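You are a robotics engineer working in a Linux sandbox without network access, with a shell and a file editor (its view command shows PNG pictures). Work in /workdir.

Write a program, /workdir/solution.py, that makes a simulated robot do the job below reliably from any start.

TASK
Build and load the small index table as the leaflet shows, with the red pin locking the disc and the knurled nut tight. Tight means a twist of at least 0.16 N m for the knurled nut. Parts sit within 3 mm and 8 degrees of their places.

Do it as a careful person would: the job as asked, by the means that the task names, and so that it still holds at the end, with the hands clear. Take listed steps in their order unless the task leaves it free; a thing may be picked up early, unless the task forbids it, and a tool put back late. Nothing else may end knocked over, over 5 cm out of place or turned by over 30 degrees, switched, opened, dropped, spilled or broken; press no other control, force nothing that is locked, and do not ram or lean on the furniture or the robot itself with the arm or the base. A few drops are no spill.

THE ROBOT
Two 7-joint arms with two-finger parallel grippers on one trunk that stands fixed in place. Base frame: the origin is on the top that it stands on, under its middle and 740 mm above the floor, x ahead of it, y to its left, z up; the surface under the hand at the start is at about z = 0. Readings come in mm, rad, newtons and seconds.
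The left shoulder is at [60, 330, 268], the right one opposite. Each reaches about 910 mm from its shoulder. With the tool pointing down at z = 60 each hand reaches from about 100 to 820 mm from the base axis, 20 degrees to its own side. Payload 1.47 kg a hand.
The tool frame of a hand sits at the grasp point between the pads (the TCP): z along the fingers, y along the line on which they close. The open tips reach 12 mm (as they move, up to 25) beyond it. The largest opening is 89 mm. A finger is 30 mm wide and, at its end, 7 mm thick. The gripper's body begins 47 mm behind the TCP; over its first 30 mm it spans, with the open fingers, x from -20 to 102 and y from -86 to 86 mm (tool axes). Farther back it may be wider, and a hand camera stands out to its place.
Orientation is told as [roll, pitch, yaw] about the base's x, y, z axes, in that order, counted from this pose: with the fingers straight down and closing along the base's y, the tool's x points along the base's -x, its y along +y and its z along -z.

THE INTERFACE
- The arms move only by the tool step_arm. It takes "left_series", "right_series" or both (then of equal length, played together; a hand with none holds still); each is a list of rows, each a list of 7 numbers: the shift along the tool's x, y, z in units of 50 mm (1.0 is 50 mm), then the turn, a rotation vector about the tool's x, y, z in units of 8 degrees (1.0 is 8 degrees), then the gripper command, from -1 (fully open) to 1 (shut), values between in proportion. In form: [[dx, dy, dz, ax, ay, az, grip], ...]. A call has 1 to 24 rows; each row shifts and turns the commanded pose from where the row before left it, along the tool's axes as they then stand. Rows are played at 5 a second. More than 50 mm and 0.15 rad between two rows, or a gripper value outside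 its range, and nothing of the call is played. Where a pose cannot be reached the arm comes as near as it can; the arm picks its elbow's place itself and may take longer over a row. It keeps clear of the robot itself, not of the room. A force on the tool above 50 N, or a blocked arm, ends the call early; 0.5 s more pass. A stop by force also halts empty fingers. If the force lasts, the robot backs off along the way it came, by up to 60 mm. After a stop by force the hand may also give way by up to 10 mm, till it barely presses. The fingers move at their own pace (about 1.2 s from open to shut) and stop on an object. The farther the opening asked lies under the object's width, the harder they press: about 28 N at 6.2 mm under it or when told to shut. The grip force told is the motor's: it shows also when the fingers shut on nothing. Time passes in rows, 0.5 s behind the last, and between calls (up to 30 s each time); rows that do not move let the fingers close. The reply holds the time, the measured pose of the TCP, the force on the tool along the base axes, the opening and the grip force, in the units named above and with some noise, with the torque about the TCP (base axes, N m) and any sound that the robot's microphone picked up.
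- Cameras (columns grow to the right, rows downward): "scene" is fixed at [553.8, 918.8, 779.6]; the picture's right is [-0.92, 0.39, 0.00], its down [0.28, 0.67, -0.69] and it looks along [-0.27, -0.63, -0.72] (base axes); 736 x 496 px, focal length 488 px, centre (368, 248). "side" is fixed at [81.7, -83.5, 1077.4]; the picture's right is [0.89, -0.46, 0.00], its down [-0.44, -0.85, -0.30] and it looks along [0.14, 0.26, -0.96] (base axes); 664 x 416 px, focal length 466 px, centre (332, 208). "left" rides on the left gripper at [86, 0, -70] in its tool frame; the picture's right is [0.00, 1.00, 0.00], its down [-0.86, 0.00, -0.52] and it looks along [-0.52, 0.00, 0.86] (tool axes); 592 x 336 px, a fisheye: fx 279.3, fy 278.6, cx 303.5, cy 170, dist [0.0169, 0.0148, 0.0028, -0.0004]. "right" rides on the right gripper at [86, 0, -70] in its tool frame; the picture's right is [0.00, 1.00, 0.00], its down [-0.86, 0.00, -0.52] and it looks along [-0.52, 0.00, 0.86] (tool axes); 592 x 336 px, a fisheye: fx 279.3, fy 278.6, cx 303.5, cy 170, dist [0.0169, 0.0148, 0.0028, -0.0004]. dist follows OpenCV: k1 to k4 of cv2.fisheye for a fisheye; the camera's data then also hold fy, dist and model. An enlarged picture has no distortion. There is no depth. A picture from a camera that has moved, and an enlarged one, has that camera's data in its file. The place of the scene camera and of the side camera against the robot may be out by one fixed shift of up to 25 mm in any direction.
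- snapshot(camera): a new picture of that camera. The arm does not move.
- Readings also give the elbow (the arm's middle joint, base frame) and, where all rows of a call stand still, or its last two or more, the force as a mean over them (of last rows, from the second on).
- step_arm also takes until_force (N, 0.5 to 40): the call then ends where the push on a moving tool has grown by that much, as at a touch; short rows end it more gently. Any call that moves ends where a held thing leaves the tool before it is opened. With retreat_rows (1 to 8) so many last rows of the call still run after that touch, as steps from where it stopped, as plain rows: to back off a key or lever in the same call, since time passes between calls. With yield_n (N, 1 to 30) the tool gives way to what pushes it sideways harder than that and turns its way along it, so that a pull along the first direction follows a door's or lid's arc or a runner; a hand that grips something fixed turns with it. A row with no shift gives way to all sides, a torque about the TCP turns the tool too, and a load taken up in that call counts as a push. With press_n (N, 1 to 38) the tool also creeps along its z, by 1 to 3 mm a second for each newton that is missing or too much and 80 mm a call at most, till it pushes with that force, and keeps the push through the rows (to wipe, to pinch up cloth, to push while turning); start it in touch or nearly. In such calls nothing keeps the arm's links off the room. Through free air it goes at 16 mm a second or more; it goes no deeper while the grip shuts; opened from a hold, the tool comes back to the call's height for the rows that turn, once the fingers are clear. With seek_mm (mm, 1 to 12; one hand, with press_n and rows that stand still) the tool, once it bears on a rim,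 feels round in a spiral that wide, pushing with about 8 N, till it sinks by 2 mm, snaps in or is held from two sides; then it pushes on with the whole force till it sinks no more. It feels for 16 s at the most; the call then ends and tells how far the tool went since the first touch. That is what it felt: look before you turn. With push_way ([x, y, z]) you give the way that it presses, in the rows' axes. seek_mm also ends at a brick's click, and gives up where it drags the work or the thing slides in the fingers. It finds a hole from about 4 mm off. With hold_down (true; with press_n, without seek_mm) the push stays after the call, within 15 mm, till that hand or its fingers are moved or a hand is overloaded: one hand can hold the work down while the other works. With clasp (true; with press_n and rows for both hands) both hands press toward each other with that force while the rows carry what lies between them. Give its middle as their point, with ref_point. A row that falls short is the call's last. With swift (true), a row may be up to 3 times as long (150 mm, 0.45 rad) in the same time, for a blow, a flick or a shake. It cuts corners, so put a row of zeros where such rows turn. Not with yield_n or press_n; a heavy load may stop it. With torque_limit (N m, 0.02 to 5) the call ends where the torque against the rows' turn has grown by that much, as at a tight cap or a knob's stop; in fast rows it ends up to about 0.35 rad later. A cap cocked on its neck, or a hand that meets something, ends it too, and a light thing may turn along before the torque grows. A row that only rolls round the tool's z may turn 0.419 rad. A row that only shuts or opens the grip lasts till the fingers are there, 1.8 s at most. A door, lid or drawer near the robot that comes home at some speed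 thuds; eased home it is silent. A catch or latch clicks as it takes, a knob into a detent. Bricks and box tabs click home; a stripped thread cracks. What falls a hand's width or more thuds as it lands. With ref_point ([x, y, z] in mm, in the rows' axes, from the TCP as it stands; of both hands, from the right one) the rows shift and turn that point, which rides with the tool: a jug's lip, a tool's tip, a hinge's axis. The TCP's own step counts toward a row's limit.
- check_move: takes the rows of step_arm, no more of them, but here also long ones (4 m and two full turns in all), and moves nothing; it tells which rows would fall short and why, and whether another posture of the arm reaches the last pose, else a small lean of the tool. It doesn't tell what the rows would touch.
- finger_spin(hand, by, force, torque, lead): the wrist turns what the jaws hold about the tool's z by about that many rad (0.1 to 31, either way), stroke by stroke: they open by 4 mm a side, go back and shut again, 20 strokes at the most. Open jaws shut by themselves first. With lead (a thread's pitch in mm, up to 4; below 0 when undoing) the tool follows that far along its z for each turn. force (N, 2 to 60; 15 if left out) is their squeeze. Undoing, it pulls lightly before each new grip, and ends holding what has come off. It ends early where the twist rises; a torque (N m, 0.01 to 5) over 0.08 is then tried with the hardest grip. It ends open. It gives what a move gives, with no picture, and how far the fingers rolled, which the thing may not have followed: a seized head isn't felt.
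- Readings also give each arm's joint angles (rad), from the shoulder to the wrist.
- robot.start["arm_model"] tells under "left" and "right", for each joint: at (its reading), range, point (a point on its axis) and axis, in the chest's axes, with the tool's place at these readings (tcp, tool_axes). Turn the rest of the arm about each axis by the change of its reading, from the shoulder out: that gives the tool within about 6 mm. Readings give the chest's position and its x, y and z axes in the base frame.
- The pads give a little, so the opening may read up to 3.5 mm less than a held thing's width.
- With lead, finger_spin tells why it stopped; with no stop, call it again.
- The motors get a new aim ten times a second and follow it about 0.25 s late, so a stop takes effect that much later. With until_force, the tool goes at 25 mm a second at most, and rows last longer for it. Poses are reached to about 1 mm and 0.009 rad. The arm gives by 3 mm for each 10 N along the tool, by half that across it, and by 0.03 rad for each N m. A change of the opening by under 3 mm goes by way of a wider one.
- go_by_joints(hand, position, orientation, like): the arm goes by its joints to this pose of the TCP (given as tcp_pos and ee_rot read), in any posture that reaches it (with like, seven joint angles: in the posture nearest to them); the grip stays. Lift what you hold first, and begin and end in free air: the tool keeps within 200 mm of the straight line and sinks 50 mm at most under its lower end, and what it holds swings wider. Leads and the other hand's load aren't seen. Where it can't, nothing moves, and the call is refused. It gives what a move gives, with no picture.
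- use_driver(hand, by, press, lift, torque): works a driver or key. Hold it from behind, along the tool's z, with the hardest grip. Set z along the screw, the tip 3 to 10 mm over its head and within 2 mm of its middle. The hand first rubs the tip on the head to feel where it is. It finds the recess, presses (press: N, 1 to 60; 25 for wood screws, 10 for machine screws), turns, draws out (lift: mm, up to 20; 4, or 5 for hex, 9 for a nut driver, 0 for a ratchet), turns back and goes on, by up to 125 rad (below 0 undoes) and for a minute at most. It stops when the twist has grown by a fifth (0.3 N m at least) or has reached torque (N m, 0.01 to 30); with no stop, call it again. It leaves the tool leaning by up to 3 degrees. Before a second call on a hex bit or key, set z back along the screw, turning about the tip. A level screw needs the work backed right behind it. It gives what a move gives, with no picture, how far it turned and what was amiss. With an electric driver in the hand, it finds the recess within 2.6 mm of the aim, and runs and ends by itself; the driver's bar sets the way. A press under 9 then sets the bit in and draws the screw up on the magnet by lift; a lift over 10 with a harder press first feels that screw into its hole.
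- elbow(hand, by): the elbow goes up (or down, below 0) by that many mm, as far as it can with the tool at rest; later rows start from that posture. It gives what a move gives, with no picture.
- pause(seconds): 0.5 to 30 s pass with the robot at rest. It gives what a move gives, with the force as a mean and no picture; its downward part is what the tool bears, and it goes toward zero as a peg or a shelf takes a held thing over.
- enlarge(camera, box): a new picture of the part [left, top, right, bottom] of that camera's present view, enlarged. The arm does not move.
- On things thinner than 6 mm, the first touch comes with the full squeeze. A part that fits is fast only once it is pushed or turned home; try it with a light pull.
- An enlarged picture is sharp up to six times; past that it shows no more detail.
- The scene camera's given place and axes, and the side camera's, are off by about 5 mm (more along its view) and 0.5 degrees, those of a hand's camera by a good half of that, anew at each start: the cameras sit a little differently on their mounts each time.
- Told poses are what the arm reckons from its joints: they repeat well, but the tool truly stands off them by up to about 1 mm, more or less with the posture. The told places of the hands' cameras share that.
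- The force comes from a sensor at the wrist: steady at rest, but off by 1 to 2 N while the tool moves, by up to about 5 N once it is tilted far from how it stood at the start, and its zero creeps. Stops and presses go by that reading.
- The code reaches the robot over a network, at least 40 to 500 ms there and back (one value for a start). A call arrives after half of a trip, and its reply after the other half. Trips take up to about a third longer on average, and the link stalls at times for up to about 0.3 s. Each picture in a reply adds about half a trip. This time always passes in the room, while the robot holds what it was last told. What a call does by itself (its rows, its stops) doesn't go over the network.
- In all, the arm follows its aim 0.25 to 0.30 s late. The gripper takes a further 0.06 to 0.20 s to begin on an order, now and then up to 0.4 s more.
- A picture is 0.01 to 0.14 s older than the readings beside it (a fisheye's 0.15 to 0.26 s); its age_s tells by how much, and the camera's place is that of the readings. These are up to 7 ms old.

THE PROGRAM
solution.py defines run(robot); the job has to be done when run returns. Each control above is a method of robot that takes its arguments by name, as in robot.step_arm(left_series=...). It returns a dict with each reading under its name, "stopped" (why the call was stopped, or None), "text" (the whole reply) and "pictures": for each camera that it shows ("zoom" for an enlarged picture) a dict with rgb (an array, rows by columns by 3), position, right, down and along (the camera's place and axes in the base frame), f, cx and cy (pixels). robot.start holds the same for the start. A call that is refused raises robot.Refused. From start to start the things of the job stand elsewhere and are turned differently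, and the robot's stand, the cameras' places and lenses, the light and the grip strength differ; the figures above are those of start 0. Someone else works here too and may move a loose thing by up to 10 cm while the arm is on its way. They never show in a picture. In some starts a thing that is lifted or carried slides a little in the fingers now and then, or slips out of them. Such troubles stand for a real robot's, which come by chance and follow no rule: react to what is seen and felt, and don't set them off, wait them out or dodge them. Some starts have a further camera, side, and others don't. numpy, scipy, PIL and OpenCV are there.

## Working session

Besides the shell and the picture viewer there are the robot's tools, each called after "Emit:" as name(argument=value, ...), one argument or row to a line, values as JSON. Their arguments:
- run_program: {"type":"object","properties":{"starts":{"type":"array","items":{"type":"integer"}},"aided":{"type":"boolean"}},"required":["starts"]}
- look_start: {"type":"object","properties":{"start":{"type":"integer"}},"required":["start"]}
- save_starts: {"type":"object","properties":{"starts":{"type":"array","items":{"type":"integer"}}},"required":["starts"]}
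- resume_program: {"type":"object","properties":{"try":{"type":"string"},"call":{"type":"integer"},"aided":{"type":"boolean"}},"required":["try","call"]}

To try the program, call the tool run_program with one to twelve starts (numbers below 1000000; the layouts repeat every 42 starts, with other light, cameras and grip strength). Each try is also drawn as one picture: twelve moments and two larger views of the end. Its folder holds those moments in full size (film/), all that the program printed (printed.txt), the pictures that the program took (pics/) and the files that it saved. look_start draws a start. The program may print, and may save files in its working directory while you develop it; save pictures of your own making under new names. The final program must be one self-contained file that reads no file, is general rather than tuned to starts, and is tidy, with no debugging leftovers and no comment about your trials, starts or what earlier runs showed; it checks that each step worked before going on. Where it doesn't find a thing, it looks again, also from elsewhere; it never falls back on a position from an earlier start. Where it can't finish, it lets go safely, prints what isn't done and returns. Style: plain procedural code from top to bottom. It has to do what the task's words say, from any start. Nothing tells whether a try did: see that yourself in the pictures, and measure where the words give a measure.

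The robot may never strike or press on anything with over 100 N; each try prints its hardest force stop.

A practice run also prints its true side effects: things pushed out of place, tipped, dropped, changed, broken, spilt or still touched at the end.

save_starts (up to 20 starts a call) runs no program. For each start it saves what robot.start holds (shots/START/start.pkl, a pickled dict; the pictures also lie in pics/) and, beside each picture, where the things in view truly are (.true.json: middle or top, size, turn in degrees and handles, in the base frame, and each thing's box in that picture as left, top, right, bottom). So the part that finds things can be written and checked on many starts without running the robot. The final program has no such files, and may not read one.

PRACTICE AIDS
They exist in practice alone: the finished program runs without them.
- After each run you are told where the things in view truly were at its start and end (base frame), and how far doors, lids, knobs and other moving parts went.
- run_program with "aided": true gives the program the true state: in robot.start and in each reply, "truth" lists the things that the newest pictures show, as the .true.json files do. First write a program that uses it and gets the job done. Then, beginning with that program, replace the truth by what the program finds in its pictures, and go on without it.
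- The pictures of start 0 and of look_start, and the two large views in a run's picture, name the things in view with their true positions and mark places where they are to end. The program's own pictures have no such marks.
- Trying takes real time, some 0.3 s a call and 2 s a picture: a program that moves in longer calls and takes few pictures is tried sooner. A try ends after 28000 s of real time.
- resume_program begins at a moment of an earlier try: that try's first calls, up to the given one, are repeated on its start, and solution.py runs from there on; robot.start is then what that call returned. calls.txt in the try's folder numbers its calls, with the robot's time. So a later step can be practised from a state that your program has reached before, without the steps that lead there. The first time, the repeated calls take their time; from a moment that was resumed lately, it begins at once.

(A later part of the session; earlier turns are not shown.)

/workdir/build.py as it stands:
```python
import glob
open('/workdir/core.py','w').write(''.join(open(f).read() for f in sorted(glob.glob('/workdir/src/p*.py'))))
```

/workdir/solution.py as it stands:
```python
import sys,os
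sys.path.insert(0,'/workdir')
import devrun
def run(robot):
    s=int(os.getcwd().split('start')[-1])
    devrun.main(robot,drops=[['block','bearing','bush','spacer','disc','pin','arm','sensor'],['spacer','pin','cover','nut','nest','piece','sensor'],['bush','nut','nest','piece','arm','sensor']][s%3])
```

```bash
cd /workdir && python3 build.py && cat sol_dev.py && cp sol_dev.py solution.py && sed -n 1,470p core.py
```

```text
import sys
sys.path.insert(0,'/workdir')
import devrun
def run(robot): devrun.main(robot)
"""Builds and loads the small index table.

The hand cameras find the parts and their seats by fitting simple solid models to
the edges in the pictures. Each part is then gripped, measured in the fingers,
lowered onto its seat under a force guard and checked there.
Lengths are in mm and angles in degrees; a pose is a 4 x 4 matrix.
"""
import collections
import functools
import heapq
import itertools
from types import SimpleNamespace

import cv2
import numpy as np
from scipy import ndimage
from scipy.spatial.transform import Rotation

# ------------------------------------------------------------------ the robot

HANDS = ("left", "right")
SHOULDER = {"left": np.array([60.0, 330.0, 268.0]), "right": np.array([60.0, -330.0, 268.0])}
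SIDE = {"left": 1, "right": -1}
DOWN = np.diag([-1.0, 1.0, -1.0])
PARK_JOINTS = [-1.309, -0.335, 0.0, 2.087, 0.0, 1.39, 0.0]
MOUNT = np.array([[0, -0.8558, -0.5173, 86.4], [1, 0, 0, 0], [0, -0.5173, 0.8558, -69.2], [0, 0, 0, 1]])
FULL_OPEN = 88.8


# ------------------------------------------------------------------ geometry

def pose(place=(0, 0, 0), axes=np.eye(3)):
    matrix = np.eye(4)
    matrix[:3, :3], matrix[:3, 3] = axes, place
    return matrix


def turn(x=0.0, y=0.0, z=0.0):
    return Rotation.from_rotvec([x, y, z], degrees=True).as_matrix()


def level(x, y, z=0.0, yaw=0.0):
    return pose((x, y, z), turn(z=yaw))


def shifted(matrix, x=0.0, y=0.0, z=0.0):
    return pose((x, y, z)) @ matrix


def inverse(matrix):
    return np.linalg.inv(matrix)


def carry(matrix, points):
    return np.asarray(points, float) @ matrix[:3, :3].T + matrix[:3, 3]


def apart(a, b):
    return float(np.linalg.norm(a[:3, 3] - b[:3, 3]))


def angle_between(a, b):
    return float(np.degrees(Rotation.from_matrix(a[:3, :3].T @ b[:3, :3]).magnitude()))


def alike(a, b, distance, angle):
    return apart(a, b) < distance and angle_between(a, b) < angle


def heading(vector):
    return float(np.degrees(np.arctan2(vector[1], vector[0])))


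def tool_axes(yaw, tilt=0.0):
    """The fingers point down, leaning about their closing line; tilt lifts the camera."""
    return turn(z=yaw) @ turn(y=tilt) @ DOWN


def polar(hand, tool):
    """A tool pose as its arm sees it: radius, bearing, height, wrist turn, roll, tilt."""
    arm = tool[:3, 3] - SHOULDER[hand]
    yaw, roll, tilt = Rotation.from_matrix(tool[:3, :3] @ DOWN).as_euler("ZXY", degrees=True)
    bearing = heading(arm)
    return np.array([np.hypot(arm[0], arm[1]), bearing, tool[2, 3], (yaw - bearing) % 360, roll, tilt])


def from_polar(hand, values):
    radius, bearing, height, wrist, roll, tilt = values
    place = SHOULDER[hand] + turn(z=bearing) @ [radius, 0, 0]
    axes = Rotation.from_euler("ZXY", [wrist + bearing, roll, tilt], degrees=True).as_matrix()
    return pose((place[0], place[1], height), axes @ DOWN)


def finger_reach(opening):
    """How far the finger tips stand beyond the TCP at this opening."""
    return np.sqrt(55.0 ** 2 - (35.47 - (FULL_OPEN - opening) / 2) ** 2) - 30.04


def grip_command(opening):
    return float(np.interp(opening, [0, 8, 22, 44.8, 66.8, FULL_OPEN], [1, 0.8, 0.5, 0, -0.5, -1]))


# ------------------------------------------------------------------ the parts

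def prism(is_round, length, width, bottom, top, x, y, edges, solid):
    """An upright prism, with points along those of its edges that show: top, bottom, vertical."""
    a, b, points, ways = length / 2, width / 2, [np.zeros((0, 3))], [np.zeros((0, 3))]

    def add(px, py, pz, way):
        points.append(np.column_stack(np.broadcast_arrays(x + px, y + py, pz)))
        ways.append(np.broadcast_to(way, points[-1].shape))

    for z in [z for z, mark in ((top, "t"), (bottom, "b")) if mark in edges]:
        if is_round:
            t = np.linspace(0, 2 * np.pi, int(np.clip(a * 3 + 8, 12, 60)), endpoint=False)
            add(a * np.cos(t), a * np.sin(t), z, np.column_stack([-np.sin(t), np.cos(t), 0 * t]))
            continue
        along, across = (np.linspace(-0.76, 0.76, int(np.clip(h, 6, 20))) * h for h in (a, b))
        for side in (-1, 1):
            add(along, side * b, z, [1.0, 0, 0])
            add(side * a, across, z, [0, 1.0, 0])
    heights = bottom + (top - bottom) * np.linspace(0.2, 0.8, int(np.clip((top - bottom) / 2.2, 3, 16)))
    if "v" in edges and not is_round:
        for i, j in itertools.product((-1, 1), repeat=2):
            add(i * a, j * b, heights, [0, 0, 1.0])
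    return SimpleNamespace(round=is_round, half=np.array([a, b]), bottom=bottom, top=top, solid=solid,
                           middle=np.array([x, y], float), points=np.vstack(points), ways=np.vstack(ways),
                           flanks=heights if is_round and "v" in edges else None)


def box(length, width, bottom, top, x=0.0, y=0.0, edges="tbv", solid=True):
    return prism(False, length, width, bottom, top, x, y, edges, solid)


def rod(diameter, bottom, top, x=0.0, y=0.0, edges="tbv", solid=True):
    return prism(True, diameter, diameter, bottom, top, x, y, edges, solid)


def hole(diameter, top, x=0.0, y=0.0):
    return rod(diameter, top, top, x, y, "t", False)


def bore(diameter, top, x=0.0, y=0.0):
    return rod(diameter, 0, top, x, y, "tb", False)


def pocket(length, width, top, x=0.0, y=0.0):
    return box(length, width, top, top, x, y, "t", False)


SPINDLE, SOCKET, POST = (-20.0, 0.0), (29.5, -49.5), (92.0, 0.0)
LOCK_HOLES = [(a * 49.5, b * 49.5) for a in (-1, 1) for b in (-1, 1)]
DOWELS = [p for a in (-1, 1) for b in (-1, 1) for p in ((a * 56, b * 19), (a * 19, b * 56))]

# Each part stands on its own origin, the way up that it is fitted.
SHAPES = {
    "base": [box(218, 148, 0, 15, edges="t"), box(35.4, 35.4, 15, 22.8, *SOCKET, edges="tb"),
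             pocket(27.5, 27.5, 22.8, *SOCKET), rod(11.9, 15, 72.8, *SPINDLE),
             rod(7.8, 73, 89, *SPINDLE, edges="v"), hole(5.9, 91, *SPINDLE),
             box(19.3, 19.3, 15, 105, *POST), box(12, 12, 105, 130.2, *POST, edges="tv")],
    "block": [box(26, 26, 0, 20), hole(15.8, 20)],
    "bearing": [rod(41.4, 0, 14, edges="tb"), bore(12.7, 14)],
    "bush": [rod(21, 14.5, 22), bore(8.65, 22), rod(14, 0, 14.5, edges="bv")],
    "spacer": [rod(28, 0, 16), bore(12.7, 16)],
    "disc": [rod(170, 0, 8, edges="t"), rod(43, 8, 22, edges="tb"), hole(12.6, 22)]
            + [hole(9.3, 8, *p) for p in LOCK_HOLES] + [rod(5, 8, 16.5, *p, edges="bv") for p in DOWELS],
    "pin": [rod(8, 2, 24, edges="v"), rod(4.5, 0, 2, edges="b"), rod(16, 24, 31, edges="bv"),
            rod(18, 31, 34, edges=""), rod(22, 34, 48.2, edges="tv"), rod(18, 48.2, 50.2, edges="t")],
    "cover": [rod(48, 0, 9), bore(12.7, 9)],
    "nut": [rod(34, 6.5, 21.5), bore(8.5, 21.5), rod(17.5, 0, 6.5, edges="bv")],
    "nest": [box(50, 36, 0, 13, edges="tb"), pocket(26, 20, 13), bore(5.9, 13, 19), bore(5.9, 13, -19)],
    "piece": [box(25.3, 19.3, 0, 8), box(11.7, 15.7, 8, 22)],
    "arm": [box(80, 24, 0, 13, edges="tb"), box(24, 24, 13, 25, 28, edges="t"),
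            box(12.8, 12.8, 0, 25, 28, edges="tb", solid=False), bore(13.6, 13, -28.5)],
    "sensor": [rod(12, 0, 17, edges="bv"), rod(18, 17, 22, edges=""), rod(12, 22, 36.3, edges="v"),
               rod(14, 36.3, 47), rod(11.7, 47, 48.5, edges="")],
    "holder": [box(80, 40, 0, 19, edges="tb"), hole(13.6, 19, -17.5), hole(9.5, 19, 17.5)],
    "socket": [box(35.4, 35.4, 15, 22.8, edges="tb"), pocket(27.5, 27.5, 22.8)],
    "wheel": [rod(170, 0, 8, edges="t"), rod(43, 8, 22, edges="tb"), hole(12.6, 22)],
}
COUNT = dict(base=1, disc=1, block=1, bearing=1, bush=1, spacer=1, pin=1, cover=1, nut=1, nest=4, piece=4,
             arm=1, sensor=1, holder=1)

UPRIGHT = np.eye(4)


def on_side(height):
    return pose((0, 0, height), turn(y=90))


# How parts lie on the bench: model, pose, the turn after which it looks the same, colours and where they show.
RESTS = [
    ("socket", UPRIGHT, 90, [("white", (0, 15.7, 23))]),
    ("wheel", UPRIGHT, 0, [("grey", (14, 0, 22))]),
    ("block", UPRIGHT, 90, [("dark", (10.5, 0, 20))]),
    ("bearing", UPRIGHT, 0, [("grey", (14, 0, 14)), ("grey", (-14, 0, 14))]),
    ("bush", UPRIGHT, 0, [("yellow", (7.3, 0, 22)), ("yellow", (-7.3, 0, 22)), ("yellow", (0, 7.3, 22))]),
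    ("spacer", UPRIGHT, 0, [("blue", (10, 0, 16)), ("blue", (-10, 0, 16))]),
    ("pin", on_side(11), 360, [("red", (0, 0, 41)), ("red", (0, 0, 28)), ("grey", (0, 0, 6)), ("grey", (0, 0, 16))]),
    ("cover", UPRIGHT, 0, [("dark", (15, 0, 9)), ("dark", (-15, 0, 9))]),
    ("nut", UPRIGHT, 0, [("yellow", (10, 0, 21.5)), ("yellow", (-10, 0, 21.5))]),
    ("nest", UPRIGHT, 180, [("white", (0, 14, 13)), ("white", (0, -14, 13))]),
    ("piece", UPRIGHT, 180, [("grey", (0, 0, 22))]),
    ("arm", UPRIGHT, 360, [("blue", (-5, 0, 13)), ("blue", (37, 0, 25))]),
    ("sensor", UPRIGHT, 0, [("yellow", (0, 0, 48.5))]),
    ("holder", UPRIGHT, 360, [("dark", (0, 0, 19)), ("dark", (32, 0, 19)), ("dark", (-32, 0, 19))]),
]


LAID = {kind: rest for kind, rest, _, _ in RESTS} | dict(base=UPRIGHT, disc=UPRIGHT)
COLOUR = dict(block="dark", bearing="grey", bush="yellow", spacer="blue", disc="grey", wheel="grey", pin="red",
              cover="dark", nut="yellow", nest="grey", piece="grey", arm="blue", sensor="yellow")
SYMMETRY = dict(block=90, disc=90, nest=180, piece=180, arm=360)
TWO_SIDED = ("bearing", "spacer", "cover")
SHANK = dict(bush=14.5, pin=24, sensor=18.5)
DELICATE = (*SHANK, "nut")
RIGHTS_ITSELF = dict(bush=11, pin=11, sensor=11, nut=17, arm=17)


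def hull_points(shapes, spacing=5.0):
    """Points spread over the surfaces of the solids."""
    points = []
    for s in [s for s in shapes if s.solid]:
        spans = (*zip(-s.half, s.half), (s.bottom, s.top))
        grid = np.stack(np.meshgrid(*(np.linspace(a, b, int(np.ceil((b - a) / spacing)) + 1) for a, b in spans)), -1)
        skin = np.ones(grid.shape[:3], bool)
        skin[1:-1, 1:-1, 1:-1] = False
        grid = grid[skin]
        if s.round:
            grid[:, :2] *= (abs(grid[:, :2]).max(1) / np.maximum(np.hypot(grid[:, 0], grid[:, 1]), 1e-9))[:, None]
        points.append(grid + [*s.middle, 0])
    return np.vstack(points)


HULL = {kind: hull_points(shapes) for kind, shapes in SHAPES.items()}
MIDDLE = {kind: (points.min(0) + points.max(0)) / 2 for kind, points in HULL.items()}
RADIUS = {kind: float(np.linalg.norm(HULL[kind] - MIDDLE[kind], axis=1).max()) for kind in HULL}


def middle(kind, place):
    return carry(place, MIDDLE[kind])


def lying(kind, axes):
    """The pose of a part that is turned to these axes and rests on the origin."""
    points = (HULL[kind] - MIDDLE[kind]) @ axes.T
    return pose((0, 0, -points[:, 2].min()), axes) @ pose(-MIDDLE[kind])


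def lean(place):
    """How far a part's axis is from upright."""
    return float(np.degrees(np.arccos(np.clip(place[2, 2], -1, 1))))


def attitudes(kind):
    """Ways in which a part may stand, stick in a hole, lean or lie after a fall."""
    leans = (20, 45, 75, 90, 102, 116, 140, 163, 180)[:4 if kind in TWO_SIDED else None]
    leans, sides = (9, 18, 27, 36, 45) if kind == "wheel" else leans, range(0, SYMMETRY.get(kind, 90), 90)
    standing = [level(0, 0, -sunk) for sunk in {0, SHANK.get(kind, 0)}]
    return standing + [lying(kind, turn(y=angle) @ turn(z=side)) for angle in leans for side in sides]


def grip(width, bottom, top, lows, way=None, breadth=0.0, x=0.0, slides=(0, -8, 8), gap=3.5, cost=0.0):
    """Two faces that the pads can hold, or a round flank if no way is given: their distance, their extent, how
    low the finger tips may go, how far aside the pads may sit, and how far they open to let go."""
    frames = [level(x, 0, (bottom + top) / 2, yaw - 90) for yaw in (range(0, 180, 15) if way is None else [way])]
    face = [(u, 0, v) for u in np.linspace(-0.5, 0.5, 9) * breadth for v in np.linspace(-0.5, 0.5, 21) * (top - bottom)]
    return SimpleNamespace(width=width, frames=frames, face=np.array(face), lows=lows, slides=slides, gap=gap, cost=cost)


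def by_ends(length, breadth, x=0.0):
    """A grip on the top and the bottom of a part that lies on its side."""
    spec = grip(length, -breadth / 2, breadth / 2, (), 90, breadth, cost=2)
    spec.frames = [pose((x, 0, length / 2), turn(x=90))]
    return spec


GRIPS = {
    "block": [grip(26, 0, 20, (10,), way, 26) for way in (0, 90)] + [by_ends(20, 24)],
    "bearing": [grip(42, 0, 14, (7.8, 2)), by_ends(14, 36)],
    "bush": [grip(21, 14.5, 22, (15.8, 8)), grip(14, 0, 14.5, ()), by_ends(22, 10)],
    "spacer": [grip(28, 0, 16, (4,)), by_ends(16, 24)],
    "disc": [grip(43, 8, 22, (10,))],
    "pin": [grip(22, 34, 48.2, (33,)), grip(8, 2, 24, (), cost=2), by_ends(50.2, 5)],
    "cover": [grip(48, 0, 9, (1.6,)), by_ends(9, 42)],
    "nut": [grip(34, 6.5, 21.5, (9,)), by_ends(21.5, 15)],
    "nest": [grip(50, 0, 13, (2.5,), 0, 36, slides=(0, -10, 10, -19, 19, -22, 22), gap=2.5), grip(36, 0, 13, (2.5,), 90, 50),
             by_ends(13, 34)],
    "piece": [grip(12, 8, 22, (10,), 0, 16), grip(16, 8, 22, (10,), 90, 12),
              grip(25.4, 0, 8, (), 0, 19), grip(19.4, 0, 8, (), 90, 25), by_ends(22, 12)],
    "arm": [grip(24, 0, 25, (4,), 90, 24, 28), grip(24, 13, 25, (15,), 0, 24, 28, cost=1),
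            grip(24, 0, 13, (2,), 90, 30, -12, cost=2), by_ends(13, 22, -10)],
    "sensor": [grip(14, 36.3, 47, (33,)), grip(12, 24, 36.3, (), cost=3), by_ends(48.5, 9)],
}


def step(name, kind, host, seat, depth):
    """One step of the leaflet: the seat is told in the base's frame, depth is how far the part sinks into it."""
    return SimpleNamespace(name=name, kind=kind, host=host, seat=seat, depth=depth)


NEST_SEATS = [level(*SPINDLE, 53, 90 * k) @ level(56, 0, 0, 90) for k in range(4)]
STEPS = [
    step("lock block", "block", "base", level(*SOCKET, 15), 8),
    step("thrust bearing", "bearing", "base", level(*SPINDLE, 15), 76),
    step("lock bush", "bush", "lock block", level(*SOCKET, 20.5), 14.5),
    step("spindle spacer", "spacer", "base", level(*SPINDLE, 29), 62),
    step("index disc", "disc", "base", level(*SPINDLE, 45), 46),
    step("red pin", "pin", "index disc", level(*SOCKET, 29), 24),
    step("hub cover", "cover", "base", level(*SPINDLE, 67), 24),
    step("knurled nut", "nut", "base", level(*SPINDLE, 76), 15),
    *(step(f"nest block {k + 1}", "nest", "index disc", seat, 9) for k, seat in enumerate(NEST_SEATS)),
    *(step(f"test piece {k + 1}", "piece", f"nest block {k + 1}", shifted(seat, z=7), 6)
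      for k, seat in enumerate(NEST_SEATS)),
    step("sensor arm", "arm", "base", level(64, 0, 105), 26),
    step("sensor", "sensor", "sensor arm", level(35.5, 0, 99.5), 18.5),
]


# ------------------------------------------------------------------ seeing

def outline(shapes, eye):
    """Points on the edges of a model that may show from the eye, and the edges' directions."""
    points, ways = [s.points for s in shapes], [s.ways for s in shapes]
    for s in [s for s in shapes if s.flanks is not None]:
        toward, radius = eye[:2] - s.middle, s.half[0]
        for side in (-1, 1):
            t = np.arctan2(toward[1], toward[0]) + side * np.arccos(radius / max(radius, np.hypot(*toward)))
            points.append(s.flanks[:, None] * [0, 0, 1] + [*(s.middle + radius * np.array([np.cos(t), np.sin(t)])), 0])
            ways.append(0 * points[-1] + [0, 0, 1])
    return np.vstack(points), np.vstack(ways)


def blocked(shapes, points, eye, inset=0.4):
    """Which sight lines from the points to the eye pass through the solids."""
    ray = eye - points
    ray = np.where(abs(ray) < 1e-9, 1e-9, ray)
    hit = np.zeros(len(points), bool)
    for s in [s for s in shapes if s.solid]:
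        a, b = (s.bottom + inset - points[:, 2]) / ray[:, 2], (s.top - inset - points[:, 2]) / ray[:, 2]
        enter, leave = np.maximum(np.minimum(a, b), 0), np.minimum(np.maximum(a, b), 1)
        offset, half = points[:, :2] - s.middle, s.half - inset
        if s.round:
            square, mixed = (ray[:, :2] ** 2).sum(1), (offset * ray[:, :2]).sum(1)
            root = np.sqrt(np.maximum(mixed ** 2 - square * ((offset ** 2).sum(1) - half[0] ** 2), 0))
            a, b = (-mixed - root) / square, (-mixed + root) / square
        else:
            u, v = (-half - offset) / ray[:, :2], (half - offset) / ray[:, :2]
            a, b = np.minimum(u, v).max(1), np.maximum(u, v).min(1)
        hit |= np.minimum(leave, b) > np.maximum(enter, a)
    return hit


def project(view, points):
    local = carry(inverse(view.camera), points)
    return local[:, :2] / np.maximum(local[:, 2:], 1) * view.focal + view.centre


def unproject(view, pixels, height=0.0):
    rays = np.column_stack([(pixels - view.centre) / view.focal, np.ones(len(pixels))]) @ view.camera[:3, :3].T
    return view.camera[:3, 3] + rays * ((height - view.camera[2, 3]) / np.minimum(rays[:, 2:], -1e-3))


def sample(image, pixels):
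    """The image's values at the pixels, which come in an array of any shape."""
    flat = np.clip(np.round(pixels).astype(int), 0, [image.shape[1] - 1, image.shape[0] - 1])
    return image[flat[..., 1], flat[..., 0]]


def in_frame(view, pixels, border=4):
    return (pixels > border).all(-1) & (pixels < np.array(view.image.shape[1::-1]) - 1 - border).all(-1)


def shown_edges(view, kind, place, screens=()):
    """The model's edge points that the view shows: in the room, in pixels, and their normals."""
    eye = view.camera[:3, 3]
    local_eye = carry(inverse(place), eye)
    points, ways = outline(SHAPES[kind], local_eye)
    free = ~blocked(SHAPES[kind], points, local_eye)
    points, ways = carry(place, points[free]), ways[free] @ place[:3, :3].T
    free = np.ones(len(points), bool)
    for shapes, frame in screens:
        free &= ~blocked(shapes, carry(inverse(frame), points), carry(inverse(frame), eye), -0.3)
    points, ways = points[free], ways[free]
    pixels = project(view, points)
    along = project(view, points + 0.1 * ways) - pixels
    along /= np.maximum(np.linalg.norm(along, axis=1, keepdims=True), 1e-9)
    return points, pixels, np.column_stack([-along[:, 1], along[:, 0]])


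def match_edges(view, kind, place, screens, span):
    """For each edge point in view: its place, how far off the picture has it, the way to there, its contrast."""
    points, pixels, normals = shown_edges(view, kind, place, screens)
    keep = in_frame(view, pixels)
    points, pixels, normals = points[keep], pixels[keep], normals[keep]
    if len(points) < 12:
        return np.zeros((0, 3)), np.zeros(0), np.zeros((0, 3)), np.zeros(0)
    scale = carry(inverse(view.camera), points)[:, 2] / view.focal
    span = max(2.0, span / np.median(scale))
    steps = np.arange(-int(span) - 3, int(span) + 4)
    profile = 0
    for aside in (-1.5, 0, 1.5):
        line = pixels[:, None] + normals[:, None] * steps[:, None] + aside * (normals[:, ::-1] * [-1, 1])[:, None]
        line = line.astype(np.float32)
        profile = profile + cv2.remap(view.image, line[..., 0], line[..., 1], cv2.INTER_LINEAR,
                                      borderMode=cv2.BORDER_REPLICATE) / 3
    slope = np.linalg.norm(profile[:, 2:] - profile[:, :-2], axis=2) / 2
    before, here, after, steps = slope[:, :-2], slope[:, 1:-1], slope[:, 2:], steps[2:-2]
    merit = np.sqrt(here) * ((here >= before) & (here > after)) * np.exp(-(steps / span) ** 2)
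    best = np.arange(len(points)), merit.argmax(1)
    peak = 0.5 * (before[best] - after[best]) / np.minimum(before[best] - 2 * here[best] + after[best], -1e-6)
    offsets = (steps[best[1]] + np.clip(peak, -1, 1)) * scale
    ways = np.column_stack([normals, -(normals * (pixels - view.centre)).sum(1) / view.focal])
    return points, offsets, ways @ view.camera[:3, :3].T, here[best] * (merit[best] > 0)


def twist_rows(points, ways, frame):
    """How a small shift and turn in the frame move the points along the ways."""
    points, ways = carry(inverse(frame), points), ways @ frame[:3, :3]
    return np.hstack([ways, np.radians(np.cross(points, ways))])


def robust_step(rows, offsets, spread, drift, span):
    """The least-squares step, heeding outliers little, with the unknowns held within their spreads."""
    pull, step = 0.3 / np.asarray(spread, float) ** 2, np.zeros(rows.shape[1])
    for _ in range(6):
        weight = 1 / (1 + ((rows @ step - offsets) / (0.35 * span)) ** 2)
        step = np.linalg.solve(rows.T @ (rows * weight[:, None]) + np.diag(pull),
                               rows.T @ (weight * offsets) - pull * drift)
    return step


def twisted(frame, step):
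    return frame @ pose(step[:3], turn(*step[3:])) @ inverse(frame)


def fit(view, kind, place, spread, screens=(), spans=(2.5, 1.8, 1.2, 0.8, 0.6, 0.5), frame=None, also=()):
    """Moves the model onto the picture's edges; gives its pose and the share of its edges found.

    spread tells how far it may shift along and turn about the frame's axes (the room's, if none).
    Further pictures of the same thing come in also, each with its screens."""
    frame, looks = pose(place[:3, 3]) if frame is None else frame, [(view, screens), *also]
    drift = np.zeros(6)
    for span in spans:
        matches = [match_edges(v, kind, place, s, span) for v, s in looks]
        points, offsets, ways, contrast = map(np.concatenate, zip(*matches))
        good = contrast > 1.5
        if good.sum() < 10:
            return place, 0.0
        step = robust_step(twist_rows(points[good], ways[good], frame), offsets[good], spread, drift, span)
        place, drift = twisted(frame, step) @ place, drift + step
    return place, float(np.mean([support(v, kind, place, s) for v, s in looks]))


def support(view, kind, place, screens=()):
    points, offsets, _, contrast = match_edges(view, kind, place, screens, 0.6)
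    if not len(points):
        return 0.0
    tolerance = max(0.7, 1.1 * apart(view.camera, place) / view.focal)
    return float(np.mean((abs(offsets) < tolerance) * np.clip((contrast - 0.7) / 2.0, 0, 1)))


def colour_masks(view):
    """Sorts the pixels by their colour as measured against the green of the bench."""
    logs = np.log(view.image + 4)
    tint = np.dstack([logs[..., 0] - logs[..., 1], logs[..., 2] - logs[..., 1], logs[..., 1]])
    few = tint[::4, ::4].reshape(-1, 3)
    green = few[(few[:, 0] < -0.16) & (few[:, 1] < -0.05) & (few[:, 1] > -0.42) & (few[:, 2] > 3.7)]
    bench = np.median(green, axis=0) if len(green) > 200 else np.array([-0.3, -0.24, 4.8])
    red, blue, light = np.moveaxis(tint - bench, 2, 0)
```

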